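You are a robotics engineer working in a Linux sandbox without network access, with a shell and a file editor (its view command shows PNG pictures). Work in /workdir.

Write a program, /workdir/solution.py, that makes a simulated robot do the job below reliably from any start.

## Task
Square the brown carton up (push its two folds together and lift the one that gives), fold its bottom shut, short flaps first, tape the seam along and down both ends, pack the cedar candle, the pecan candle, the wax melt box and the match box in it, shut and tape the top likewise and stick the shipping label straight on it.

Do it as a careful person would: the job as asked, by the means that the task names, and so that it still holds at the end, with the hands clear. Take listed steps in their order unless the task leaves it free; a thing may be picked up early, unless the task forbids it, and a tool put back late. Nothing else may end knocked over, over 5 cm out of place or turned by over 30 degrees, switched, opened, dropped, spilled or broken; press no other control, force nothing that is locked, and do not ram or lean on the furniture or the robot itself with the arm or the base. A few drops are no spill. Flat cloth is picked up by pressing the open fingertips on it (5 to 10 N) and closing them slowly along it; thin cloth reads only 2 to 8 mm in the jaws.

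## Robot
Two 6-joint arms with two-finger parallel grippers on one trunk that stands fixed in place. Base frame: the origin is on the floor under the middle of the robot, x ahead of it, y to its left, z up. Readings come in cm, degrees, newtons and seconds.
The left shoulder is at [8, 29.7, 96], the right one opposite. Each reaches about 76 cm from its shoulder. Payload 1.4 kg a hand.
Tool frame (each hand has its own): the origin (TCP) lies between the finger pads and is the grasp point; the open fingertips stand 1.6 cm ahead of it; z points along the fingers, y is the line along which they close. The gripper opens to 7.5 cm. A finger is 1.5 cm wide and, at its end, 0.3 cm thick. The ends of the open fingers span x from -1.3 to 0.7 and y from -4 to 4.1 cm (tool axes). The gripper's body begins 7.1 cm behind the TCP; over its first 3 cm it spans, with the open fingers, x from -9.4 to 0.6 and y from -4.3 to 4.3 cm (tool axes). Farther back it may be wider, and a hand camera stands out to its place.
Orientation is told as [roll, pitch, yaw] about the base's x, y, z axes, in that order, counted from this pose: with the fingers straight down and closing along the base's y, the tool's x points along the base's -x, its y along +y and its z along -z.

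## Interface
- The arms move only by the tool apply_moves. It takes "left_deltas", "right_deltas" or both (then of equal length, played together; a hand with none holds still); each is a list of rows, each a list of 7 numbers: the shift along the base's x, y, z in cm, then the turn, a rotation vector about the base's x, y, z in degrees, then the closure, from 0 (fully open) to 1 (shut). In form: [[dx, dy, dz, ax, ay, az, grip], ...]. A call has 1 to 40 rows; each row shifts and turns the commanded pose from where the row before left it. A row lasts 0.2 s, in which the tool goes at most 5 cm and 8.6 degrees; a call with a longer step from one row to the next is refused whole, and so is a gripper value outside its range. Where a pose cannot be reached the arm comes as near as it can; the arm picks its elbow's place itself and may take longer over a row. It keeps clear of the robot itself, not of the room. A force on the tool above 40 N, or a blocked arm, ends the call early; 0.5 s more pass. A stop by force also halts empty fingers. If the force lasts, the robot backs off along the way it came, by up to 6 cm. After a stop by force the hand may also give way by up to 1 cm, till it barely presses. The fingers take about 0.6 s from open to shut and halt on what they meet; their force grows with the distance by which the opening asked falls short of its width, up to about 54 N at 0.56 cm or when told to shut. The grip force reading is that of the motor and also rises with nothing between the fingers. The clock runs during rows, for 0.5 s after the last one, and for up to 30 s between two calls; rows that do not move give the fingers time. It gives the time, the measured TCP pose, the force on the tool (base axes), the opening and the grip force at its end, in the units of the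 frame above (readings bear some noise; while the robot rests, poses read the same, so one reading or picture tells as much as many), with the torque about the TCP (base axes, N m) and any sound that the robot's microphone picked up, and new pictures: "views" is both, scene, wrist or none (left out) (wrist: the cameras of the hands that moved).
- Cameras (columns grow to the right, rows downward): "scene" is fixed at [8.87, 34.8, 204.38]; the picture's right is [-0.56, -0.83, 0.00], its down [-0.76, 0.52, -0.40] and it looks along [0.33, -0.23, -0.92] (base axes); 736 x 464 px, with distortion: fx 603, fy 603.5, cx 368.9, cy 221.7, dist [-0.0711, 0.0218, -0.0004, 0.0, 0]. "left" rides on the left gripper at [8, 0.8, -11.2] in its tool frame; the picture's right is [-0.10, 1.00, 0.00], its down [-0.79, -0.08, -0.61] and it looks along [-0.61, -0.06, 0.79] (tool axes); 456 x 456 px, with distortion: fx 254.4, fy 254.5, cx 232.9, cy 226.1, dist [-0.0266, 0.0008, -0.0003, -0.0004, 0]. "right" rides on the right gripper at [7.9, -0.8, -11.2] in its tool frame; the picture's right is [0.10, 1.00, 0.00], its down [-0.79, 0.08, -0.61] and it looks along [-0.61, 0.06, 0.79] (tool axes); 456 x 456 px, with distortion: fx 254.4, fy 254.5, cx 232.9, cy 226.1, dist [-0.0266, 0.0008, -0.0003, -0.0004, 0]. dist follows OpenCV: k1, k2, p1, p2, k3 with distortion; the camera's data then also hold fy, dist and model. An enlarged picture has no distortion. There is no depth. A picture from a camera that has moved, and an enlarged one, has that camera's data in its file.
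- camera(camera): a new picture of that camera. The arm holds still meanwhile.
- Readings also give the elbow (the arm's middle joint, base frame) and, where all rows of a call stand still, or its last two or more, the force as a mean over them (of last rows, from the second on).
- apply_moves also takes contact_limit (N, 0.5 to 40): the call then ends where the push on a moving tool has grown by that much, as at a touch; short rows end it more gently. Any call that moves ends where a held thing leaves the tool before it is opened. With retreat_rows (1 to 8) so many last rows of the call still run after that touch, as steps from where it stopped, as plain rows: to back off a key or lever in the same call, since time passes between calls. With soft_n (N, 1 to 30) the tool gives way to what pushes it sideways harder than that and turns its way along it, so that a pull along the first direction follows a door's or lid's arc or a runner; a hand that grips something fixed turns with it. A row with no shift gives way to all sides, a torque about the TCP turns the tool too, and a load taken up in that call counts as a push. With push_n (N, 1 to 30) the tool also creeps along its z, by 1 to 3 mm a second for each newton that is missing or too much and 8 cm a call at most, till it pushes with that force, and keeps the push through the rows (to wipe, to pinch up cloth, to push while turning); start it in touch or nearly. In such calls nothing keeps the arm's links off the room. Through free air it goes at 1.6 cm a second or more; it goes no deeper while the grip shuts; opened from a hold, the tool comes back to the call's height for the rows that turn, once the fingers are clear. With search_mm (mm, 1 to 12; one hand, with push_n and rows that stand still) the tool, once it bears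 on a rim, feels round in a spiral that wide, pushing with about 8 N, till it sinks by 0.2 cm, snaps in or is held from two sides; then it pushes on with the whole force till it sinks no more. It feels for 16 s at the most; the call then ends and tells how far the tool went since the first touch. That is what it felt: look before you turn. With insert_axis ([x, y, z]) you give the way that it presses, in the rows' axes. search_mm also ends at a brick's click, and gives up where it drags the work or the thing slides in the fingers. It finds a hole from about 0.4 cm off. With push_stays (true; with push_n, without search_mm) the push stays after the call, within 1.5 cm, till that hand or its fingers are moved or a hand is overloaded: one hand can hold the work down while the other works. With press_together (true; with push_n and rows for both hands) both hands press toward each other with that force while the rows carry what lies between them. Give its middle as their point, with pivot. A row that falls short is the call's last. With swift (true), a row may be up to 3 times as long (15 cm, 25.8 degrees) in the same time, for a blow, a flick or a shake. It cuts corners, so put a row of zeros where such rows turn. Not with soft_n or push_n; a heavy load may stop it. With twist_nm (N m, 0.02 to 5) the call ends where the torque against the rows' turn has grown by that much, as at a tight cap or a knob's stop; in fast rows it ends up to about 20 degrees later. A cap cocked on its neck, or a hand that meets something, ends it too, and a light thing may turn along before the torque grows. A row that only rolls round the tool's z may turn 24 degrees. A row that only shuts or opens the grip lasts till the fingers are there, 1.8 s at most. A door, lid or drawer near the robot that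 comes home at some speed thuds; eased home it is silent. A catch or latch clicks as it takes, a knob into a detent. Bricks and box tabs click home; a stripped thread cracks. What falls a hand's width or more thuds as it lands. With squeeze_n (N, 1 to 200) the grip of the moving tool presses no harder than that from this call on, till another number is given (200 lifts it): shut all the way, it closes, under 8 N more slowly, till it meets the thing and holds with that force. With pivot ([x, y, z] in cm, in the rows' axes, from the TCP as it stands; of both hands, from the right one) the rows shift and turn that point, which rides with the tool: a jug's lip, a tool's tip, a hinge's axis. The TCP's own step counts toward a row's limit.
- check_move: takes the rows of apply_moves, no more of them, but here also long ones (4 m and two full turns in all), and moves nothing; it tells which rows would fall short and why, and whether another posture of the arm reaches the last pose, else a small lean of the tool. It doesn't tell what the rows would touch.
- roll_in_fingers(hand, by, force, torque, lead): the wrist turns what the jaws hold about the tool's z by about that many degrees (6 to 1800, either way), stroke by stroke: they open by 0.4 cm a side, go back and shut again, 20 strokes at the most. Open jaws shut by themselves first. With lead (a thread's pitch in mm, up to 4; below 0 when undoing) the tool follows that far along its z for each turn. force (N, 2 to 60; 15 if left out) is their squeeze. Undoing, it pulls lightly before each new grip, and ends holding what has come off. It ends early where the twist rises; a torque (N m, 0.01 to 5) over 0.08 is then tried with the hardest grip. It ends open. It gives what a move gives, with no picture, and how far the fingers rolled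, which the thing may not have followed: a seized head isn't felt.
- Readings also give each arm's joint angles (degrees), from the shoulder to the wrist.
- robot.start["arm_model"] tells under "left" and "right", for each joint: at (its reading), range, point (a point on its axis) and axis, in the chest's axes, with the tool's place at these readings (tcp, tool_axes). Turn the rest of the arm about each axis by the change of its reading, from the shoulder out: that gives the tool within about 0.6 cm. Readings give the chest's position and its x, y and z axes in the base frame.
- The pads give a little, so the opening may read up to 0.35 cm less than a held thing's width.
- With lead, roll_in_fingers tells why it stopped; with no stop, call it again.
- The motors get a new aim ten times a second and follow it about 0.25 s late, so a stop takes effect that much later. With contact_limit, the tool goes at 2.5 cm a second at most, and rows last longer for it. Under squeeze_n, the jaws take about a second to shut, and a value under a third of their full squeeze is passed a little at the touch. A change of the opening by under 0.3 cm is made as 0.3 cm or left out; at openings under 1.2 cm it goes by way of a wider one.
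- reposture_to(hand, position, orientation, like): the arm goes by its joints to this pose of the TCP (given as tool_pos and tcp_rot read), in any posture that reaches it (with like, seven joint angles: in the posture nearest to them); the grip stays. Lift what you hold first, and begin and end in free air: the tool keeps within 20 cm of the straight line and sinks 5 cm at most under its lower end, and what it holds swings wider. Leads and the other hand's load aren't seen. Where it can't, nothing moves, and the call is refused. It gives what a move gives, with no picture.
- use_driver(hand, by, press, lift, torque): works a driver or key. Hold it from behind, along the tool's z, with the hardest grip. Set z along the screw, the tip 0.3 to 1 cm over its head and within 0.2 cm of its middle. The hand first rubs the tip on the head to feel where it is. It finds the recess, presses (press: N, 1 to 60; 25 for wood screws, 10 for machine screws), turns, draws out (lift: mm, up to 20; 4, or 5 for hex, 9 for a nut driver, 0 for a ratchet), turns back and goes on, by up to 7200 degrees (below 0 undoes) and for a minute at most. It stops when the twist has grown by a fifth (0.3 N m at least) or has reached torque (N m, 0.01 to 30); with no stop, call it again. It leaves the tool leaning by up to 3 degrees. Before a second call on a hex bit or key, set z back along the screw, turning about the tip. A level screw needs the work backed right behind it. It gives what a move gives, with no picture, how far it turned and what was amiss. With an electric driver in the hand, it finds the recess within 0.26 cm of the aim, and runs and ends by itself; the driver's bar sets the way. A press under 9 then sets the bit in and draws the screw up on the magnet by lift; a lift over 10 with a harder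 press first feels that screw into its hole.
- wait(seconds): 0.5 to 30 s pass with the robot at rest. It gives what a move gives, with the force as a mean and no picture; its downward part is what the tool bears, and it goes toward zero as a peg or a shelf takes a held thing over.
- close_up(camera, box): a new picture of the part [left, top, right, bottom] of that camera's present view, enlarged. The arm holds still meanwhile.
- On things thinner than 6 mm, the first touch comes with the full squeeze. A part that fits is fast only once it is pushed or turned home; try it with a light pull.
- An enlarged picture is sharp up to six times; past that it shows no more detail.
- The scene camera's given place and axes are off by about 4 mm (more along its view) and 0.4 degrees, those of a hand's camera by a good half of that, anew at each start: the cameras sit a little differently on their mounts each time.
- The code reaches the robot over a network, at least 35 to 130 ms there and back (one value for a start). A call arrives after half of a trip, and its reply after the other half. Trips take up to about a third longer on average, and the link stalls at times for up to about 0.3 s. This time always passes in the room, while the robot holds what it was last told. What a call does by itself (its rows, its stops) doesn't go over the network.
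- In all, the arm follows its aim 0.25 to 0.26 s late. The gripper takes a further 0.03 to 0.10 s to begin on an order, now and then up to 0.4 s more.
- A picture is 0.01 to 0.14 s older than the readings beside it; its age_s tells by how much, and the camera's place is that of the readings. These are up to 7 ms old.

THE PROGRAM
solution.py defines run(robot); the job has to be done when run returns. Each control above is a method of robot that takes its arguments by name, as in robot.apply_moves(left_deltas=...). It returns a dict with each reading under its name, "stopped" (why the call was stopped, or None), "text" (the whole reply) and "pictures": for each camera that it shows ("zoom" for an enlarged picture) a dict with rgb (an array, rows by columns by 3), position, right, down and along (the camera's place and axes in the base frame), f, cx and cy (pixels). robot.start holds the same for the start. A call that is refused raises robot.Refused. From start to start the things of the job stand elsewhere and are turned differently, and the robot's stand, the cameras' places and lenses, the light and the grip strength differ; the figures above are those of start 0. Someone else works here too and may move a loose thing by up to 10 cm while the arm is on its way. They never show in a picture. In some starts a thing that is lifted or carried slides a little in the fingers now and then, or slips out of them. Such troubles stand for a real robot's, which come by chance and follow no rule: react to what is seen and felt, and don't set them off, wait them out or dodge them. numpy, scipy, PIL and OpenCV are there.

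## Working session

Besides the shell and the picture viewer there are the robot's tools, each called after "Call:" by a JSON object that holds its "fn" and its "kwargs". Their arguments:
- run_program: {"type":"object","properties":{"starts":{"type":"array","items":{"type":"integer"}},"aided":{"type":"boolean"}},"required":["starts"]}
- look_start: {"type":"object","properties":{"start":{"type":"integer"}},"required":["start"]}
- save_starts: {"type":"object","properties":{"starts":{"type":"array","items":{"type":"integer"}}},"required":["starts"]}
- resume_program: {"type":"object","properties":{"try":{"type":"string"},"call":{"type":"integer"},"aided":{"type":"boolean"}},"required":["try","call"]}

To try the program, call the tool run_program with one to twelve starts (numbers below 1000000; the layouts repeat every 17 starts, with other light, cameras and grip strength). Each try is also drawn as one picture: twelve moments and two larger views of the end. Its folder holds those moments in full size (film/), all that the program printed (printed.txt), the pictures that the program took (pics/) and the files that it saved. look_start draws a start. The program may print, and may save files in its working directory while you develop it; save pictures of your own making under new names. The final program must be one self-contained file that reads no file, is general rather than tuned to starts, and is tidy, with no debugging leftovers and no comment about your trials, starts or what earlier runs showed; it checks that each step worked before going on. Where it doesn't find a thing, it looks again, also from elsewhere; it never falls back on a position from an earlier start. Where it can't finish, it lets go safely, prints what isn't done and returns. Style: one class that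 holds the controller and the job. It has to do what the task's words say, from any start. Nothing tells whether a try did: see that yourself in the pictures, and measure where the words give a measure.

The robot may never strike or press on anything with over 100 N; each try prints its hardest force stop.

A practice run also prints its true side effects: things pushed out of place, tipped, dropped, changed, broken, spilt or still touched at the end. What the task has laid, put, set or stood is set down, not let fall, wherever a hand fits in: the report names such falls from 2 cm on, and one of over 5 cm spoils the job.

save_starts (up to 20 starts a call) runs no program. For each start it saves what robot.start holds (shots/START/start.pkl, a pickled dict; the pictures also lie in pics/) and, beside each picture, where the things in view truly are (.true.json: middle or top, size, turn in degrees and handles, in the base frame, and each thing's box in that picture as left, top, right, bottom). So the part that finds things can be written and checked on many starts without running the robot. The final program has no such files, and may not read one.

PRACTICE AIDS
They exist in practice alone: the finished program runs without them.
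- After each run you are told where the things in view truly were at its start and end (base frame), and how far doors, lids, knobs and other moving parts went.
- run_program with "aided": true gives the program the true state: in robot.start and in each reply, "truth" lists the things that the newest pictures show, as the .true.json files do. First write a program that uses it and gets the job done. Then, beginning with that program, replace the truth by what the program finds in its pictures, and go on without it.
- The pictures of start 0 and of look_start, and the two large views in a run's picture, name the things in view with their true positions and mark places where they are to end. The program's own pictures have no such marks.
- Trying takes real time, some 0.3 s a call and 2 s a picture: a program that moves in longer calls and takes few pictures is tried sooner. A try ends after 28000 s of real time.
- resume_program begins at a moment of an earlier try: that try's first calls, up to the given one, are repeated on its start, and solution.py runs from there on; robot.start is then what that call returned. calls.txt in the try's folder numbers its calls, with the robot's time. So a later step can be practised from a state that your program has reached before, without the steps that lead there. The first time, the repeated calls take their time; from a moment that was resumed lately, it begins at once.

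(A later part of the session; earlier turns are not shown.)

```bash
cd /workdir && cat src/p8_job.py src/p7_pack.py
```

```text
    # ---- labelling

    def label_spot(self):
        """Where the label goes: lengthwise on the carton's top, a little beside the seam."""
        return seam_frame(self.carton, 1) @ pose((0, LABEL_ASIDE, .1))

    def take_label(self):
        """Pinches the end of the label that juts out of the feeder, and lifts it off. Style: the fingers' dip, roll and turn."""
        def pinch(style, along=0., up=0.):
            return label_end(self.label @ pose((along, 0, up)), style[0]) @ label_grip(*style[1:])

        def room(style):
            taking = self.room('right', [pinch(style, -2, 3), pinch(style, -1.2), pinch(style), pinch(style, 3, 13)], 3.5, ('arm', 'feeder'))
            laying = self.room('right', [label_end(self.label_spot(), LABEL_DIP, a) @ label_grip(*style[1:]) for a in (50, 5)], 0, ('arm', 'carton'))
            return min(1.2, taking, laying) - ((style[0] - 20) / 28) ** 3 - .05 * style[1] - .005 * abs(style[2])

        styles = list(itertools.product(range(25, 56, 5), (1, -1), (-50, -35, -20, 0, 20, 35, 50)))
        style, before = self.best(styles, room, 'take the label'), self.label
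        self.travel('right', pinch(style, -2, 3), gap=3.5)
        if not self.see_label(self.picture('scene', box_corners(before, (18, 18, 1)))):
            self.seek('right', self.see_label, [before[:3, 3]] * 2, 'label', 36)
            self.travel('right', pinch(style, -2, 3), gap=3.5)
        if steps_between(before, self.label, 1.5, 8) > 1:
            raise RuntimeError('the label has been moved')
        self.move('right', pinch(style, -1.2 - 1.5 * cos(2 * style[0]).clip(0), 2))
        self.reach('right', pinch(style, -1.2 - 1.5 * cos(2 * style[0]).clip(0)))
        self.reach('right', pinch(style))
        self.note_('round', hs=['right'], p=self.label[:3, 3])
        for gap in (2, 0):
            self.move('right', shifted(self.aim['right'], (1 - cos(style[0])) * Z), gap=gap, step=.3, hold=3, squeeze_n=200)
            self.note_('shut', hs=['right'], p=self.label[:3, 3])
        self.move('right', pinch(style, 0, 3), pinch(style, 1.5, 7), pinch(style, 3, 13), step=.8)
        self.label_hold = style[1:]
        self.load['right'] = moved_balls(inverse(label_grip(*style[1:])), np.insert(hanging_label(LABEL_DROOP + 10), 3, 1, axis=1))

    def see_label_held(self):
        """Sees how the label hangs from the fingers. Gives the hand's pose in the frame of its pinched end."""
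        M, picture = self.measured('right'), self.picture('scene', box_corners(pose(self.tip('right')), (14, 14, 6)))
        shape = lambda p: apply(M @ inverse(label_grip(*self.label_hold, p[:3])), hanging_label(LABEL_DROOP + p[3]))
        fits = [fit_outline(picture, outline, shape, vec(.6, .6, 8, 8)) for outline in blobs(picture, 'white')]
        fits = [p[:3] for p, misfit in sorted(fits, key=lambda fit: fit[1]) if misfit < .2 and np.abs(p[:2]).max() < 3]
        self.log_('held', [], fits[0] if fits else [])
        if not fits:
            self.label_hold, self.load['right'] = None, NO_LOAD
            raise RuntimeError('the label is not in the hand')
        return label_grip(*self.label_hold, fits[0])

    def dabbing_pose(self, style, along, aside, height, push=0.):
        """The left hand's command for its shut fingertips over the label. Style: their roll, and their lean along and across it."""
        spot = self.label_spot()
        M = spot @ tip_pose(vec(along, aside, height), rot(Y, style[1]) @ rot(X, -style[2]) @ rot(Z, style[0]) @ DOWN)
        return loaded('left', M, -push * Z) if push else M

    def dabbing_style(self, alongs, asides):
        room = lambda style: self.room('left', [self.dabbing_pose(style, x, y, 0) for x in alongs for y in asides], 0, ['carton'])
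        return self.best(list(itertools.product(range(0, 360, 45), (0, 15, 30), (0, 15, 30))),
                         lambda style: min(4, room(style)) - .02 * sum(style[1:]), 'press the label on')

    def lay_label(self):
        """Sets the label's far end on the carton, swings it down, and pins it while the right fingers slide out from under it."""
        if self.label_hold is None:
            self.stand_carton(self.work_place(1), 5)
            self.park('left', self.carton[:3, 3])
            self.take_label()
        for _ in self.till_still():
            self.travel('right', shifted(label_end(self.label_spot(), LABEL_DIP, 45), 4 * Z) @ label_grip(*self.label_hold))
        grip = self.see_label_held()
        laying = lambda raised, *step: label_end(self.label_spot() @ pose(step), LABEL_DIP, raised) @ grip
        for raised, up in (45, 2), (43, 0), (30, 0), (17, 0), (6, 0):
            self.reach('right', laying(raised, 0, 0, up), .5)
        self.label_hold, self.load['right'] = None, NO_LOAD
        try:
            style = self.dabbing_style([3.5], [0])
            self.travel('left', self.dabbing_pose(style, 3.5, 0, 2.5), gap=0)
            self.move('left', self.dabbing_pose(style, 3.5, 0, 0), self.dabbing_pose(style, 3.5, 0, 0, DAB), step=.7)
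        except RuntimeError as trouble:
            print(f'The label is let go unpinned: {trouble}.')
        self.note_('pinned')
        self.move('right', shifted(self.aim['right'], .4 * Z), gap=1.5, hold=3)
        self.move('right', laying(6, -4, 0, .5), step=.4)
        self.note_('out')
        self.move('left', self.measured('left'), shifted(self.measured('left'), 3 * Z), step=1)

    def press_label(self):
        """Dabs the label down all over, and sees that it lies flat and straight."""
        self.park('right', self.carton[:3, 3])
        style = self.dabbing_style((-5, 5), (-2.4, 2.4))
        for lane, aside in enumerate((0, 2.4, -2.4)):
            alongs = np.linspace(4.8, -4.8, 7) * (-1) ** lane
            for _ in self.till_still():
                self.travel('left', self.dabbing_pose(style, alongs[0], aside, 3), gap=0)
            dabs = [self.dabbing_pose(style, along, aside, *stage) for along in alongs
                    for stage in ((2, 0), (2, 0), (0, 0), (0, DAB), (0, DAB), (0, 0), (2, 0))]
            self.move('left', *(shifted(M, self.lag('left') * (.5, .5, 0)) for M in dabs), step=1.2)
        self.park('left', self.carton[:3, 3])
        self.carton_moved()
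        spot = self.label_spot()
        M = self.spot(self.picture('scene', box_corners(spot, (14, 12, 1))), 'white', block(LABEL_LENGTH, LABEL_WIDTH, *spot[[2, 2], 3]), spot[:3, 3], 4)
        self.log_('label lies', [] if M is None else inverse(spot) @ M, 0)
        if (M is None or abs(wrap(heading(M[:, 0]) - heading(spot[:, 0]), 180)) > 6) and not self.dry:
            raise RuntimeError('the label does not lie straight on the carton')

    # ---- the job

    def clear_hands(self):
        for hand in sorted(SIDE, key=lambda hand: -self.tip(hand)[2]):
            self.park(hand, None if self.carton is None else self.carton[:3, 3])

    def recover(self):
        """Stops pressing, puts down what the left hand holds, takes the hands away and looks at the carton."""
        self.aim = {hand: self.measured(hand) for hand in SIDE}
        self.follow({hand: [self.aim[hand]] for hand in SIDE}, step=1)
        if self.held:
            self.park('right', self.carton[:3, 3])
        if self.held in ITEMS:
            self.put_on_tray(self.held, self.items[self.held])
        elif self.held:
            self.lay_gun(self.gun)
        self.clear_hands()
        if self.carton is not None:
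            self.see_tumbled(self.carton)

    def attempt(self, what, step, *arguments):
        """Whether the step went through."""
        try:
            step(*arguments)
        except Exception as trouble:
            self.trouble_(trouble)
            print(f'Could not {what}: {trouble}.')
            return False
        return True

    def do_job(self):
        steps = [('find the carton', self.get_bearings), ('find the other things', self.survey),
                 ('square the carton up', self.square_up),
                 ('fold the bottom shut', self.fold_shut, -1), ('tape the bottom', self.tape_shut, -1),
                 *((f'pack the {name}', self.pack, name) for name in ITEMS),
                 ('fold the top shut', self.fold_shut, 1), ('tape the top', self.tape_shut, 1),
                 ('put the tape gun back', self.put_gun_back),
                 ('lay the label on', self.lay_label), ('press the label on', self.press_label)]
        for done, step in enumerate(steps):
            if self.skip_(done): continue
            for self.setbacks in range(ATTEMPTS):
                if self.attempt(*step):
                    break
                self.attempt('clear the hands', self.recover)
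            else:
                self.attempt('put the tape gun back', self.put_gun_back)
                print('Not done:', ', '.join(what for what, *_ in steps[done:]))
                return
            self.done_(done)
        print('The carton is packed, taped and labelled.')

    # ---- packing

    def packing_place(self):
        """Where the open carton stands so that the left hand reaches all the berths in it."""
        near = self.work_place(1)

        def room(K):
            poses = [[K @ fingers_inside(name, np.sign(BERTHS[name][0]) * FARTHEST_OUT, y, 1)] for name in ITEMS for y in (-3.5, .8)]
            reach = self.rooms('left', poses, 6, ('table', 'carton', 'item'))[0].min()
            pinch = [self.rooms(hand, [[self.pinch_pose(hand, K, pose(2 * Z), 32, swing, 3)] for swing in (-20, 0, 20, 40)], 0,
                                ('table', 'carton'), give=5)[0].max() for hand in SIDE]
            return (min(2, self.carton_room(K), reach, *pinch) - .03 * np.linalg.norm(K[:2, 3] - near[:2, 3])
                    - .005 * heading(K[:, 0]))
        return self.best([standing(pose((x, y, 0), rot(Z, yaw)), self.folds) for x in range(35, 48, 2)
                          for y in range(-6, 10, 3) for yaw in (40, 50, 60, 70)], room, 'pack the carton')

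    def grip_style(self, name, M, tilts):
        """The most room that the hand has to take the thing at M with one of these tilts, and the style that gives it."""
        styles = np.array(list(itertools.product(range(0, 360, 10 if 'candle' in name else 180), tilts, range(-16, 17, 4))))
        paths = [[backed(at, 8), backed(at, 3), at, shifted(at, 6 * Z)] for style in styles for at in [M @ item_grip(name, *style)]]
        room = lambda *skip: self.rooms('left', paths, ITEMS[name][2][1] + 1.8, ('table', 'tray', *skip))[0]
        score = (np.minimum(room('item').clip(max=1.5), room('item ' + name) + 1.2) - np.abs(styles) @ (0, .01, .03)
                 - .02 * np.abs(styles[:, 2] - lean_inside(name, BERTHS[name][1])))
        return score.max(), styles[score.argmax()]

    def find_item(self, name):
        """Looks for the thing in the carton, where the hand lost it, where it stood, and round the tray."""
        if 'item ' + name not in self.world and self.search_carton(name):
            return
        last = self.items[name][:3, 3].copy()
        places = [place for place in (self.lost_at, last, last - 9 * X, last + 9 * Y, last - 9 * Y) if place is not None]
        self.seek('left', lambda picture: self.see_items(picture, [name], 60), places, name)

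    def grasp(self, name, at, style):
        """Shuts the fingers on the thing. False if it is not between them."""
        self.reach('left', at)
        self.move('left', gap=0, hold=6, squeeze_n=ITEM_SQUEEZE)
        self.note_('grip ' + name[:3], style, hs=['left'], p=at[:3, 3], half=9)
        if not self.holds('left', ITEMS[name][2][1]):
            return False
        self.held, self.grip = name, item_grip(name, 0, *style[1:]) @ pose(apply(inverse(at), self.measured('left')[:3, 3]) * (1, 0, 1))
        self.load['left'] = moved_balls(inverse(self.grip), item_balls(name))
        del self.world['item ' + name]
        return True

    def take_item(self, name, tilts):
        """Takes the thing and lifts it. False if it is not in the hand."""
        before = self.items[name]
        _, style = self.grip_style(name, before, tilts)
        self.travel('left', backed(before @ item_grip(name, *style), 9), gap=ITEMS[name][2][1] + 1.9)
        if not self.see_items(self.picture('left'), [name]):
            self.find_item(name)
            if steps_between(before, self.items[name], 2, 15) == 1:
                self.travel('left', backed(self.items[name] @ item_grip(name, *style), 9))
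        if steps_between(before, self.items[name], 2, 15) > 1:
            return False
        at = self.items[name] @ item_grip(name, *style)
        self.move('left', backed(at, 3), step=1.5)
        if not self.grasp(name, at, style):
            self.move('left', backed(at, 9), gap=7.5, step=1)
            return False
        self.move('left', shifted(at, 7 * Z), step=1.2)
        self.irep(name, self.grip)
        return True

    def holds(self, hand, width):
        return -.7 < self.gap(hand) - width < .9

    def set_down(self, name, at):
        """Lowers the held thing from just above this pose of the hand till it stands, and opens the fingers a little."""
        self.reach('left', shifted(at, .6 * Z), .7)
        self.move('left', shifted(self.aim['left'], -(1.1 + max(self.lag('left')[2], 0)) * Z), step=.5)
        self.let_go()
        self.move('left', gap=max(self.gap('left'), ITEMS[name][2][1]) + .9, hold=3)

    def put_on_tray(self, name, M):
        self.travel('left', shifted(M @ self.grip, 5 * Z))
        self.set_down(name, M @ self.grip)
        self.move('left', backed(M @ self.grip, 7), step=1)
        self.place_item(name, M)

    def restage(self, name):
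        """Sets the thing down nearer by, turned so that it can be taken with the grip that its berth needs."""
        if not self.take_item(name, range(-40, 41, 10)):
            return
        middle, grip = self.world['tray'][0], self.grip

        def room(M):
            setting = self.rooms('left', [[M @ grip, shifted(M @ grip, 6 * Z)]], 7, ('table', 'tray'))[0][0]
            return min(setting, self.grip_style(name, M, [tilt_inside(abs(BERTHS[name][0]))])[0]) if setting > -2 else setting
        M = self.best([pose((*apply(middle, (x, y, 0))[:2], self.items[name][2, 3]), rot(Z, yaw)) for x in (-4, 0, 4)
                       for y in (-3.5, 0, 3.5) for yaw in range(0, 360, 30)], room, f'turn the {name}')
        self.put_on_tray(name, M)

    def clearest(self, M, gap, play):
        """The pose near M in which the left hand is clearest of the carton and the goods. Play: shifts and turns allowed."""
        K = self.carton
        boxes = [box for part, box in carton_plates(K, self.folds).items() if not part.endswith('-1')]
        boxes += [(K @ at, ITEMS[name][2] / 2) for name, at in self.packed.items() if play[0]]
        steps = self.random.uniform(-1, 1, (600, 4)) * self.random.random((600, 1)) ** .5 * play
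        poses = np.array([nudge(np.r_[K[:3, :2] @ step[:2], K[:3, :2] @ step[2:]], apply(M, FINGERTIP)) @ M for step in steps])
        q, margin = self.joints('left', poses)
        balls = self.balls('left', q, gap)
        room = np.array([margin / 3, *(box_gap(balls, box) for box in boxes)])
        k = np.argmin(np.exp(-2 * room.clip(-5)).sum(0) + steps ** 2 @ (.01, .01, .0005, .0005))
        self.tight_(room[:, k].min(), steps[k])
        return poses[k]

    def way_in(self, at, gap):
        """Poses that lead down to this one in the carton."""
        way = [at]
        for rise in (.8, *[2.4] * 8):
            way.append(self.clearest(shifted(way[-1], rise * Z), gap, (1.6, 1.6, 8, 6)))
        return way[:0:-1]

    def enter(self, inside, gap, opening=None):
        """Takes the hand down to just above this pose in the carton's frame. Gives that pose in the base frame."""
        for _ in self.till_still():
            self.travel('left', self.way_in(self.carton @ inside, gap)[0], gap=opening)
        way = self.way_in(self.carton @ inside, gap)
        for part in (way[:2], way[2:5], way[5:7], way[7:]):
            self.move('left', *(shifted(M, self.lag('left').clip(-.8, .8) * (1, 1, 0)) for M in part), step=1)
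        return self.carton @ inside

    def leave(self, at, name):
        """Takes the hand up out of the carton, and sees where the thing lies in it."""
        self.move('left', *self.way_in(at, self.gap('left'))[::-1], step=1.2)
        self.carton_moved()
        if not self.see_packed(name) and not self.search_carton(name):
            self.packed.pop(name, None)

    def see_packed(self, wanted):
        """Notes where the left hand's camera shows the goods in the carton. False if it does not show the wanted one."""
        picture, seen = self.picture('left'), []
        for name in {*self.packed, wanted}:
            M, score = top_of(picture, name, self.carton @ pose(FLOOR * Z), (LENGTH / 2 + .5, WIDTH / 2 + .5))
            if score > (.35 if name == wanted else .5):
                self.packed[name] = shifted(M, FLOOR * Z)
                seen.append(name)
        self.inside(seen)
        return wanted in seen

    def search_carton(self, name):
        """Looks into the open carton from both of its ends. True if the thing is seen in it."""
        for turn, x, y in ('wax melt box', 3, 0), ('wax melt box', 0, -3), ('match box', -1, 0), ('match box', 2, -3):
            self.travel('left', self.carton @ pose(y * Y) @ fingers_inside(turn, x, -2, 21), gap=0)
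            if self.see_packed(name):
                return True
        return False

    def put_in(self, name):
        """Lowers the thing that the hand holds onto the carton's floor, and takes the hand out again."""
        at = self.enter(berth(name, self.grip), ITEMS[name][2][1])
        self.irep(name, self.grip)
        self.set_down(name, at)
        self.irep(name, self.grip)
        self.packed[name] = pose((*BERTHS[name][:2], FLOOR + ITEMS[name][2][2] / 2))
        self.leave(at, name)

    def shove(self, name):
        """Pushes the thing along the carton's floor toward a long wall, with the back of one finger."""
        (x, side, far), way = pushed_side(name, self.packed[name]), np.sign(BERTHS[name][2])
        first, last = side - 1.35 * way - .35, side + (far - .2) * way - .2
        end = np.clip(last, -1.8, 0)
        spread, height = 2 * abs(last - end), max(1, ITEMS[name][2][2] - 1.8)
        finger = lambda y, gap: self.clearest(self.carton @ fingers_inside(name, x, y, height), gap, (0, 0, 10, 12))
        self.reach('left', self.enter(inverse(self.carton) @ finger(first, 0), 0, opening=0))
        self.irep(name, np.eye(4))
        self.reach('left', finger(end, spread), .5)
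        self.move('left', gap=spread, hold=3)
        self.irep(name, np.eye(4))
        back = finger(end - .5 * way, spread)
        self.move('left', back, gap=0, hold=4)
        self.leave(back, name)

    def pack(self, name):
        """Stands the carton with its open top up, sets the thing into it, and makes room for the next."""
        self.packing = self.packing_place() if self.packing is None else self.packing
        self.stand_carton(self.packing, 5 if self.packed else 2.5)
        self.park('right', self.carton[:3, 3])
        tilts = [tilt_inside(abs(BERTHS[name][0]))]
        for _ in range(6):
            if name in self.packed:
                if not BERTHS[name][2] or pushed_side(name, self.packed[name])[2] < .8 + .5 * self.setbacks:
                    return
                self.shove(name)
            elif 'item ' + name not in self.world:
                self.find_item(name)
            elif self.grip_style(name, self.items[name], tilts)[0] < -.5:
                self.restage(name)
            elif self.take_item(name, tilts):
                self.put_in(name)
        raise RuntimeError(f'the {name} does not go into the carton')
```

Call:
{"fn": "run_program", "kwargs": {"starts": [120,121,126,127,128,129,130,132,133,134], "aided": true}}

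```text
start 120: the program ran to its end; ended at 1733 s after 844 calls; force stops 0; side effects: none; picture: runs/081_start120/film.png
truly, at the start (base frame, cm): brown carton middle [36.5, 2.2, 76.2], turned -90.0 degrees; cedar candle middle [47.5, 29.5, 78.3], turned -90.0 degrees; brown carton inside top [32.0, 2.2, 83.6], turned -90.0 degrees; pecan candle middle [39.7, 20.5, 78.3], turned -90.0 degrees; wax melt box middle [47.7, 20.5, 77.8], turned -90.0 degrees; match box middle [39.5, 29.6, 77.5], turned -90.0 degrees; shipping label middle [40.9, -34.5, 83.5], turned -90.0 degrees; label feeder middle [43.5, -34.5, 79.7], turned -90.0 degrees; teal t-shirt middle [34.1, 63.9, 79.1], its own corners (two of the hem, then the upper outer ends) [[30.9, 62.8, 76.9], [33.5, 62.1, 76.1], [39.9, 55.3, 76.1], [31.4, 73.9, 76.2]], the middle of its top edge [38.5, 65.6, 76.2], 21% lying open; red tape gun middle [40.0, 43.5, 78.9], turned 0.0 degrees; brown carton right bottom flap middle [28.1, -15.6, 76.4], turned to -0.0 degrees (shut 90.0, open 0.0); brown carton right wall middle [36.5, -15.6, 76.4], turned to 2.0 degrees (shut 90.0, open 0.0); brown carton back bottom flap middle [27.7, -12.3, 77.1], turned to 0.0 degrees (shut 90.0, open 0.0); brown carton back wall middle [36.5, -12.3, 77.1], turned to 178.0 degrees (shut 90.0, open 0.0); brown carton right top flap middle [44.9, -15.6, 76.4], turned to -0.0 degrees (shut 90.0, open 0.0); brown carton back top flap middle [45.3, -12.3, 77.1], turned to 0.0 degrees (shut 90.0, open 0.0)
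truly, at the end (base frame, cm): brown carton middle [46.8, -6.7, 81.2], turned -144.0 degrees; shipping label middle [40.9, -34.5, 83.5], turned -90.0 degrees; red tape gun middle [37.9, 42.7, 78.9], turned 0.0 degrees; label feeder middle [43.5, -34.5, 79.7], turned -90.0 degrees; order tray middle [43.5, 25.0, 76.6], turned -90.0 degrees; teal t-shirt middle [34.1, 63.9, 79.0], its own corners (two of the hem, then the upper outer ends) [[30.9, 62.8, 76.9], [33.5, 62.1, 76.1], [39.9, 55.3, 76.1], [31.4, 73.9, 76.2]], the middle of its top edge [38.5, 65.6, 76.2], 21% lying open; brown carton back wall middle [37.9, 5.2, 81.2], turned to 91.0 degrees (shut 90.0, open 0.0); brown carton right top flap middle [36.6, -4.8, 85.9], turned to 90.7 degrees (shut 90.0, open 0.0); brown carton right wall middle [33.7, -7.0, 81.2], turned to 89.0 degrees (shut 90.0, open 0.0); brown carton back top flap middle [40.1, 2.2, 86.3], turned to 90.3 degrees (shut 90.0, open 0.0); folded booklet middle [56.0, 53.0, 76.1], turned 5.0 degrees; rubber stamp middle [65.0, -37.0, 79.9], turned -90.0 degrees; brown carton front top flap middle [44.6, -3.7, 86.3], turned to 90.4 degrees (shut 90.0, open 0.0); brown carton left top flap middle [48.0, 3.3, 85.9], turned to 90.7 degrees (shut 90.0, open 0.0); blunt pencil middle [47.5, -70.1, 76.4], turned -91.0 degrees; blunt pencil middle [49.7, -70.1, 76.4], turned -90.0 degrees
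truly, parts that move: brown carton right bottom flap turns from 90 (shut) to 0 (open) degrees: -0 at the start, -0.1 to 171.9 on the way, 89.7 at the end; brown carton right wall turns from 90 (shut) to 0 (open) degrees: 2 at the start, 2 to 135 on the way, 89 at the end; brown carton back bottom flap turns from 90 (shut) to 0 (open) degrees: 0 at the start, 0 to 90.4 on the way, 90 at the end; brown carton back wall turns from 90 (shut) to 0 (open) degrees: 178 at the start, 45 to 178 on the way, 91 at the end; brown carton right top flap turns from 90 (shut) to 0 (open) degrees: -0 at the start, -0.1 to 172 on the way, 90.7 at the end; brown carton back top flap turns from 90 (shut) to 0 (open) degrees: 0 at the start, -0.5 to 90.5 on the way, 90.3 at the end; brown carton left bottom flap turns from 90 (shut) to 0 (open) degrees: 0 at the start, 0 to 172 on the way, 89.7 at the end; brown carton front bottom flap turns from 90 (shut) to 0 (open) degrees: 0 at the start, -1.3 to 90.4 on the way, 90 at the end
s1=31/51 s2=40/65 [#62 Run the carton does not open] s3=95/179 s4=189/392 s5=307/639 s6=395/802 s7=430/875 s8=468/948 s9=489/994 s10=581/1192 [#644 Run the tape does not lie on the seam] [#719 Run the tape does not lie on the seam] s11=821/1694 s12=836/1723 [#844 Run the label is not to be seen] real 2341

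start 121: the program ran to its end; ended at 473 s after 241 calls; force stops 0; side effects: none; picture: runs/081_start121/film.png
truly, at the start (base frame, cm): brown carton middle [52.1, 3.2, 76.2], turned -102.0 degrees; cedar candle middle [63.1, 30.2, 78.3], turned -89.0 degrees; brown carton inside top [47.7, 4.1, 83.6], turned -102.0 degrees; pecan candle middle [55.4, 21.1, 78.3], turned -89.0 degrees; wax melt box middle [63.4, 21.2, 77.8], turned -89.0 degrees; match box middle [55.1, 30.2, 77.5], turned -89.0 degrees; shipping label middle [54.4, -29.1, 83.5], turned -95.0 degrees; brown carton back bottom flap middle [40.6, -9.3, 77.1], turned to 0.0 degrees (shut 90.0, open 0.0); brown carton front bottom flap middle [43.5, 4.9, 76.2], turned to 0.0 degrees (shut 90.0, open 0.0); brown carton left bottom flap middle [44.5, 8.0, 76.8], turned to 0.0 degrees (shut 90.0, open 0.0); brown carton back wall middle [49.2, -11.0, 77.1], turned to 178.0 degrees (shut 90.0, open 0.0); brown carton left wall middle [52.7, 6.3, 76.8], turned to 2.0 degrees (shut 90.0, open 0.0); teal t-shirt middle [49.1, 63.9, 79.1], its own corners (two of the hem, then the upper outer ends) [[45.9, 62.8, 76.9], [48.5, 62.1, 76.1], [54.9, 55.3, 76.1], [46.4, 73.9, 76.2]], the middle of its top edge [53.5, 65.6, 76.2], 21% lying open; brown carton back top flap middle [57.7, -12.8, 77.1], turned to 0.0 degrees (shut 90.0, open 0.0); red tape gun middle [53.8, 44.3, 78.9], turned 1.0 degrees; brown carton front top flap middle [60.7, 1.4, 76.2], turned to 0.0 degrees (shut 90.0, open 0.0)
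truly, at the end (base frame, cm): brown carton middle [49.2, -10.3, 88.4], turned -36.0 degrees; cedar candle middle [63.1, 30.2, 78.3], turned -89.0 degrees; brown carton inside top [53.6, -4.3, 92.9], turned -36.0 degrees; pecan candle middle [57.4, 23.3, 78.3], turned -91.0 degrees; wax melt box middle [63.4, 21.2, 77.8], turned -89.0 degrees; match box middle [55.1, 30.2, 77.5], turned -89.0 degrees; shipping label middle [54.4, -29.1, 83.5], turned -95.0 degrees; brown carton front bottom flap middle [49.3, -10.3, 97.2], turned to 1.0 degrees (shut 90.0, open 0.0); red tape gun middle [53.8, 44.3, 78.9], turned 1.0 degrees; label feeder middle [57.0, -29.4, 79.7], turned -95.0 degrees; teal t-shirt middle [49.1, 63.9, 79.1], its own corners (two of the hem, then the upper outer ends) [[45.9, 62.8, 76.9], [48.5, 62.1, 76.1], [54.9, 55.3, 76.1], [46.4, 73.9, 76.2]], the middle of its top edge [53.5, 65.6, 76.2], 21% lying open; brown carton front top flap middle [49.2, -10.3, 79.6], turned to 0.4 degrees (shut 90.0, open 0.0); order tray middle [59.1, 25.7, 76.6], turned -89.0 degrees; brown carton left bottom flap middle [47.1, -0.4, 96.8], turned to 0.0 degrees (shut 90.0, open 0.0); brown carton left wall middle [47.1, -0.4, 88.4], turned to 64.8 degrees (shut 90.0, open 0.0); brown carton right bottom flap middle [64.3, -13.1, 96.8], turned to -1.3 degrees (shut 90.0, open 0.0)
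truly, parts that move: brown carton back bottom flap turns from 90 (shut) to 0 (open) degrees: 0 at the start, 0 to 0.2 on the way, 0.2 at the end; brown carton front bottom flap turns from 90 (shut) to 0 (open) degrees: 0 at the start, 0 to 6 on the way, 1 at the end; brown carton left bottom flap turns from 90 (shut) to 0 (open) degrees: 0 at the start, 0 to 0 on the way, 0 at the end; brown carton back wall turns from 90 (shut) to 0 (open) degrees: 178 at the start, 45 to 178 on the way, 115.2 at the end; brown carton left wall turns from 90 (shut) to 0 (open) degrees: 2 at the start, 2 to 135 on the way, 64.8 at the end; brown carton back top flap turns from 90 (shut) to 0 (open) degrees: 0 at the start, -0.7 to 1.9 on the way, 0.9 at the end; brown carton front top flap turns from 90 (shut) to 0 (open) degrees: 0 at the start, 0 to 0.7 on the way, 0.4 at the end; brown carton left top flap turns from 90 (shut) to 0 (open) degrees: 0 at the start, 0 to 0 on the way, -0 at the end
s1=31/53 s2=40/71 [#63 Run the carton does not open] [#94 Run the carton does not open] s3=131/258 [#236 Run no room to hold the carton] [#241 Run no room to hold the carton] real 538

start 126: the program ran to its end; ended at 1812 s after 842 calls; force stops 0; side effects: none; picture: runs/081_start126/film.png
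truly, at the start (base frame, cm): brown carton middle [38.0, 6.0, 76.2], turned -72.0 degrees; cedar candle middle [52.5, 34.5, 78.3], turned -90.0 degrees; brown carton inside top [33.8, 4.7, 83.6], turned -72.0 degrees; pecan candle middle [44.7, 25.5, 78.3], turned -90.0 degrees; wax melt box middle [52.7, 25.5, 77.8], turned -90.0 degrees; match box middle [44.5, 34.6, 77.5], turned -90.0 degrees; shipping label middle [40.5, -33.5, 83.5], turned -77.0 degrees; brown carton back bottom flap middle [34.2, -10.4, 77.1], turned to 0.0 degrees (shut 90.0, open 0.0); brown carton front bottom flap middle [29.7, 3.4, 76.2], turned to 0.0 degrees (shut 90.0, open 0.0); brown carton left bottom flap middle [29.1, 6.6, 76.8], turned to 0.0 degrees (shut 90.0, open 0.0); brown carton back wall middle [42.5, -7.7, 77.1], turned to 178.0 degrees (shut 90.0, open 0.0); brown carton left wall middle [37.0, 9.1, 76.8], turned to 2.0 degrees (shut 90.0, open 0.0); teal t-shirt middle [39.1, 68.9, 79.1], its own corners (two of the hem, then the upper outer ends) [[35.9, 67.8, 76.9], [38.5, 67.2, 76.1], [44.9, 60.3, 76.1], [36.4, 78.9, 76.2]], the middle of its top edge [43.4, 70.6, 76.2], 21% lying open; brown carton back top flap middle [50.8, -5.0, 77.1], turned to 0.0 degrees (shut 90.0, open 0.0); brown carton front top flap middle [46.4, 8.7, 76.2], turned to 0.0 degrees (shut 90.0, open 0.0); brown carton left top flap middle [45.0, 11.7, 76.8], turned to 0.0 degrees (shut 90.0, open 0.0)
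truly, at the end (base frame, cm): brown carton middle [48.5, -6.9, 81.2], turned -141.0 degrees; shipping label middle [40.5, -33.5, 83.5], turned -77.0 degrees; label feeder middle [43.0, -32.9, 79.7], turned -77.0 degrees; red tape gun middle [44.8, 46.8, 78.9], turned 1.0 degrees; order tray middle [48.5, 30.0, 76.6], turned -90.0 degrees; brown carton right top flap middle [38.4, -5.5, 85.8], turned to 92.3 degrees (shut 90.0, open 0.0); brown carton right wall middle [35.5, -7.8, 81.2], turned to 89.8 degrees (shut 90.0, open 0.0); brown carton front top flap middle [46.2, -4.1, 86.3], turned to 90.5 degrees (shut 90.0, open 0.0); teal t-shirt middle [39.1, 68.9, 79.1], its own corners (two of the hem, then the upper outer ends) [[35.9, 67.8, 76.9], [38.5, 67.2, 76.1], [44.9, 60.3, 76.1], [36.4, 78.9, 76.2]], the middle of its top edge [43.4, 70.6, 76.2], 21% lying open; brown carton back wall middle [39.2, 4.6, 81.2], turned to 90.2 degrees (shut 90.0, open 0.0); brown carton back top flap middle [41.5, 1.8, 86.3], turned to 90.4 degrees (shut 90.0, open 0.0); brown carton left top flap middle [49.3, 3.2, 85.8], turned to 92.3 degrees (shut 90.0, open 0.0)
truly, parts that move: brown carton back bottom flap turns from 90 (shut) to 0 (open) degrees: 0 at the start, 0 to 90.5 on the way, 90 at the end; brown carton front bottom flap turns from 90 (shut) to 0 (open) degrees: 0 at the start, 0 to 90.4 on the way, 90 at the end; brown carton left bottom flap turns from 90 (shut) to 0 (open) degrees: 0 at the start, 0 to 164.9 on the way, 89.7 at the end; brown carton back wall turns from 90 (shut) to 0 (open) degrees: 178 at the start, 45 to 178 on the way, 90.2 at the end; brown carton left wall turns from 90 (shut) to 0 (open) degrees: 2 at the start, 2 to 135 on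 the way, 89.8 at the end; brown carton back top flap turns from 90 (shut) to 0 (open) degrees: 0 at the start, -0.4 to 90.6 on the way, 90.4 at the end; brown carton front top flap turns from 90 (shut) to 0 (open) degrees: 0 at the start, -3.1 to 90.6 on the way, 90.5 at the end; brown carton left top flap turns from 90 (shut) to 0 (open) degrees: 0 at the start, -0.1 to 162 on the way, 92.3 at the end
s1=31/58 s2=44/76 s3=71/137 s4=187/409 s5=303/663 s6=390/826 s7=430/902 s8=471/980 s9=493/1030 s10=580/1230 [#640 Run the tape does not lie on the seam] [#709 Run the tape does not lie on the seam] s11=808/1753 s12=823/1783 [#831 Run the label is not to be seen] [#842 Run the label is not to be seen] real 2336

start 127: the program ran to its end; ended at 1739 s after 855 calls; force stops 0; side effects: none; picture: runs/081_start127/film.png
truly, at the start (base frame, cm): brown carton middle [39.0, -0.2, 76.2], turned -97.0 degrees; cedar candle middle [31.1, 27.8, 78.3], turned -11.0 degrees; brown carton inside top [34.6, 0.3, 83.6], turned -97.0 degrees; pecan candle middle [38.5, 18.4, 78.3], turned -11.0 degrees; wax melt box middle [40.0, 26.3, 77.8], turned -11.0 degrees; match box middle [29.5, 19.9, 77.5], turned -11.0 degrees; shipping label middle [34.3, -35.1, 83.5], turned -109.0 degrees; label feeder middle [36.7, -36.0, 79.7], turned -109.0 degrees; order tray middle [34.8, 23.0, 76.6], turned -11.0 degrees; brown carton left bottom flap middle [31.1, 4.1, 76.8], turned to 0.0 degrees (shut 90.0, open 0.0); brown carton front bottom flap middle [30.3, 0.9, 76.2], turned to 0.0 degrees (shut 90.0, open 0.0); brown carton left wall middle [39.4, 3.0, 76.8], turned to 2.0 degrees (shut 90.0, open 0.0); brown carton left top flap middle [47.7,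 2.0, 76.8], turned to 0.0 degrees (shut 90.0, open 0.0); brown carton front top flap middle [47.7, -1.3, 76.2], turned to 0.0 degrees (shut 90.0, open 0.0); brown carton right bottom flap middle [28.5, -16.8, 76.4], turned to -0.0 degrees (shut 90.0, open 0.0); brown carton right wall middle [36.8, -17.8, 76.4], turned to 2.0 degrees (shut 90.0, open 0.0)
truly, at the end (base frame, cm): brown carton middle [47.8, -6.3, 81.2], turned -139.0 degrees; shipping label middle [34.3, -35.1, 83.5], turned -109.0 degrees; red tape gun middle [39.4, 42.4, 78.9], turned 0.0 degrees; label feeder middle [36.7, -36.0, 79.7], turned -109.0 degrees; order tray middle [34.8, 23.0, 76.6], turned -11.0 degrees; teal t-shirt middle [34.1, 63.9, 79.1], its own corners (two of the hem, then the upper outer ends) [[30.9, 62.8, 76.9], [33.5, 62.1, 76.1], [39.9, 55.3, 76.1], [31.4, 73.9, 76.2]], the middle of its top edge [38.5, 65.6, 76.2], 21% lying open; brown carton right top flap middle [37.7, -5.3, 85.9], turned to 90.2 degrees (shut 90.0, open 0.0); brown carton right wall middle [34.8, -7.6, 81.2], turned to 90.2 degrees (shut 90.0, open 0.0); brown carton back wall middle [38.1, 5.0, 81.2], turned to 89.8 degrees (shut 90.0, open 0.0); brown carton back top flap middle [40.5, 2.2, 86.3], turned to 90.3 degrees (shut 90.0, open 0.0); folded booklet middle [56.0, 53.0, 76.1], turned 5.0 degrees; brown carton front top flap middle [45.3, -3.5, 86.3], turned to 90.3 degrees (shut 90.0, open 0.0); brown carton left top flap middle [48.2, 3.9, 85.9], turned to 90.0 degrees (shut 90.0, open 0.0); brown carton left wall middle [51.0, 6.3, 81.2], turned to 90.2 degrees (shut 90.0, open 0.0)
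truly, parts that move: brown carton left bottom flap turns from 90 (shut) to 0 (open) degrees: 0 at the start, -0.5 to 172 on the way, 89.7 at the end; brown carton front bottom flap turns from 90 (shut) to 0 (open) degrees: 0 at the start, 0 to 90.4 on the way, 90 at the end; brown carton left wall turns from 90 (shut) to 0 (open) degrees: 2 at the start, 2 to 135 on the way, 90.2 at the end; brown carton left top flap turns from 90 (shut) to 0 (open) degrees: 0 at the start, 0 to 161.2 on the way, 90 at the end; brown carton front top flap turns from 90 (shut) to 0 (open) degrees: 0 at the start, -2 to 90.4 on the way, 90.3 at the end; brown carton right bottom flap turns from 90 (shut) to 0 (open) degrees: -0 at the start, -0 to 164 on the way, 89.7 at the end; brown carton right wall turns from 90 (shut) to 0 (open) degrees: 2 at the start, 2 to 135 on the way, 90.2 at the end; brown carton back bottom flap turns from 90 (shut) to 0 (open) degrees: 0 at the start, 0 to 90.4 on the way, 90 at the end
s1=31/55 s2=40/69 s3=75/147 s4=163/348 #182:the left forearm s5=283/591 #344:arm can't take that pose from  s6=366/749 s7=401/820 s8=436/887 s9=457/935 s10=547/1137 [#612 Run the tape does not lie on the seam] [#710 Run the tape does not lie on the seam] #772:arm would meet the other arm;  s11=820/1680 s12=836/1710 [#844 Run the label is not to be seen] [#855 Run the label is not to be seen] real 2300

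start 128: the program ran to its end; ended at 1545 s after 714 calls; force stops 0; side effects: none; picture: runs/081_start128/film.png
truly, at the start (base frame, cm): brown carton middle [36.5, 6.6, 76.2], turned -102.0 degrees; cedar candle middle [45.5, 34.4, 78.3], turned -91.0 degrees; brown carton inside top [32.1, 7.5, 83.6], turned -102.0 degrees; pecan candle middle [37.5, 25.6, 78.3], turned -91.0 degrees; wax melt box middle [45.5, 25.4, 77.8], turned -91.0 degrees; match box middle [37.5, 34.7, 77.5], turned -91.0 degrees; shipping label middle [39.3, -30.5, 83.5], turned -116.0 degrees; label feeder middle [41.7, -31.6, 79.7], turned -116.0 degrees; order tray middle [41.4, 30.0, 76.6], turned -91.0 degrees; brown carton left bottom flap middle [29.0, 11.5, 76.8], turned to 0.0 degrees (shut 90.0, open 0.0); brown carton left wall middle [37.2, 9.8, 76.8], turned to 2.0 degrees (shut 90.0, open 0.0); brown carton front bottom flap middle [27.9, 8.4, 76.2], turned to 0.0 degrees (shut 90.0, open 0.0); red tape gun middle [41.2, 48.3, 78.9], turned 0.0 degrees; brown carton left top flap middle [45.4, 8.1, 76.8], turned to 0.0 degrees (shut 90.0, open 0.0); brown carton right wall middle [32.9, -10.8, 76.4], turned to 2.0 degrees (shut 90.0, open 0.0); brown carton right top flap middle [41.1, -12.5, 76.4], turned to -0.0 degrees (shut 90.0, open 0.0)
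truly, at the end (base frame, cm): brown carton middle [44.1, -8.9, 81.2], turned -146.0 degrees; cedar candle middle [43.0, -6.1, 78.2], turned -136.0 degrees; brown carton inside top [39.9, -2.7, 76.8], turned -146.0 degrees; pecan candle middle [37.6, -5.9, 78.6], turned -32.0 degrees; wax melt box middle [36.4, 0.7, 78.0], turned 34.0 degrees; match box middle [43.3, 3.0, 77.8], turned -158.0 degrees; shipping label middle [39.3, -30.5, 83.5], turned -116.0 degrees; label feeder middle [41.7, -31.6, 79.7], turned -116.0 degrees; red tape gun middle [31.8, 54.8, 78.9], turned -28.0 degrees; order tray middle [41.4, 30.0, 76.6], turned -91.0 degrees; brown carton right top flap middle [34.0, -6.7, 86.4], turned to 82.4 degrees (shut 90.0, open 0.0); brown carton front top flap middle [44.1, -9.0, 90.0], turned to -1.2 degrees (shut 90.0, open 0.0); brown carton right wall middle [31.0, -8.8, 81.3], turned to 88.8 degrees (shut 90.0, open 0.0); brown carton back top flap middle [35.6, 3.2, 90.0], turned to 1.1 degrees (shut 90.0, open 0.0); teal t-shirt middle [34.1, 68.9, 79.0], its own corners (two of the hem, then the upper outer ends) [[30.9, 67.8, 76.9], [33.5, 67.1, 76.1], [39.9, 60.3, 76.1], [31.4, 78.9, 76.2]], the middle of its top edge [38.5, 70.6, 76.2], 21% lying open; brown carton back wall middle [35.6, 3.3, 81.3], turned to 91.2 degrees (shut 90.0, open 0.0)
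truly, parts that move: brown carton left bottom flap turns from 90 (shut) to 0 (open) degrees: 0 at the start, 0 to 172 on the way, 89.7 at the end; brown carton left wall turns from 90 (shut) to 0 (open) degrees: 2 at the start, 2 to 135 on the way, 88.8 at the end; brown carton front bottom flap turns from 90 (shut) to 0 (open) degrees: 0 at the start, 0 to 90.4 on the way, 89.9 at the end; brown carton left top flap turns from 90 (shut) to 0 (open) degrees: 0 at the start, -1.9 to 161.1 on the way, 82.9 at the end; brown carton right wall turns from 90 (shut) to 0 (open) degrees: 2 at the start, 2 to 135 on the way, 88.8 at the end; brown carton right top flap turns from 90 (shut) to 0 (open) degrees: -0 at the start, -1.5 to 136.3 on the way, 82.4 at the end; brown carton right bottom flap turns from 90 (shut) to 0 (open) degrees: -0 at the start, -0 to 168 on the way, 89.7 at the end; brown carton back wall turns from 90 (shut) to 0 (open) degrees: 178 at the start, 45 to 178 on the way, 91.2 at the end
s1=31/56 s2=40/70 [#62 Run the carton does not open] s3=99/199 s4=191/419 #209:the left forearm s5=310/670 #404:the left forearm s6=413/866 s7=449/941 s8=485/1015 s9=504/1058 [#607 Run the right flap does not stay folded] [#635 Run no free way for the right hand] [#714 Run the right flap does not stay folded] real 1738

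start 129: the program ran to its end; ended at 339 s after 191 calls; force stops 0; side effects: none; picture: runs/081_start129/film.png
truly, at the start (base frame, cm): brown carton middle [48.9, 3.5, 76.2], turned -86.0 degrees; cedar candle middle [59.3, 21.6, 78.3], turned 171.0 degrees; brown carton inside top [44.4, 3.2, 83.6], turned -86.0 degrees; pecan candle middle [51.6, 30.6, 78.3], turned 171.0 degrees; wax melt box middle [50.4, 22.7, 77.8], turned 171.0 degrees; match box middle [60.7, 29.4, 77.5], turned 171.0 degrees; shipping label middle [50.9, -29.9, 83.5], turned -87.0 degrees; brown carton back bottom flap middle [41.1, -11.5, 77.1], turned to 0.0 degrees (shut 90.0, open 0.0); brown carton front bottom flap middle [40.1, 2.9, 76.2], turned to 0.0 degrees (shut 90.0, open 0.0); brown carton right bottom flap middle [41.8, -14.7, 76.4], turned to -0.0 degrees (shut 90.0, open 0.0); brown carton left bottom flap middle [40.3, 6.2, 76.8], turned to 0.0 degrees (shut 90.0, open 0.0); brown carton back wall middle [49.9, -10.9, 77.1], turned to 178.0 degrees (shut 90.0, open 0.0); brown carton left wall middle [48.6, 6.8, 76.8], turned to 2.0 degrees (shut 90.0, open 0.0); order tray middle [55.5, 26.2, 76.6], turned 171.0 degrees; brown carton back top flap middle [58.6, -10.3, 77.1], turned to 0.0 degrees (shut 90.0, open 0.0); brown carton front top flap middle [57.6, 4.2, 76.2], turned to 0.0 degrees (shut 90.0, open 0.0)
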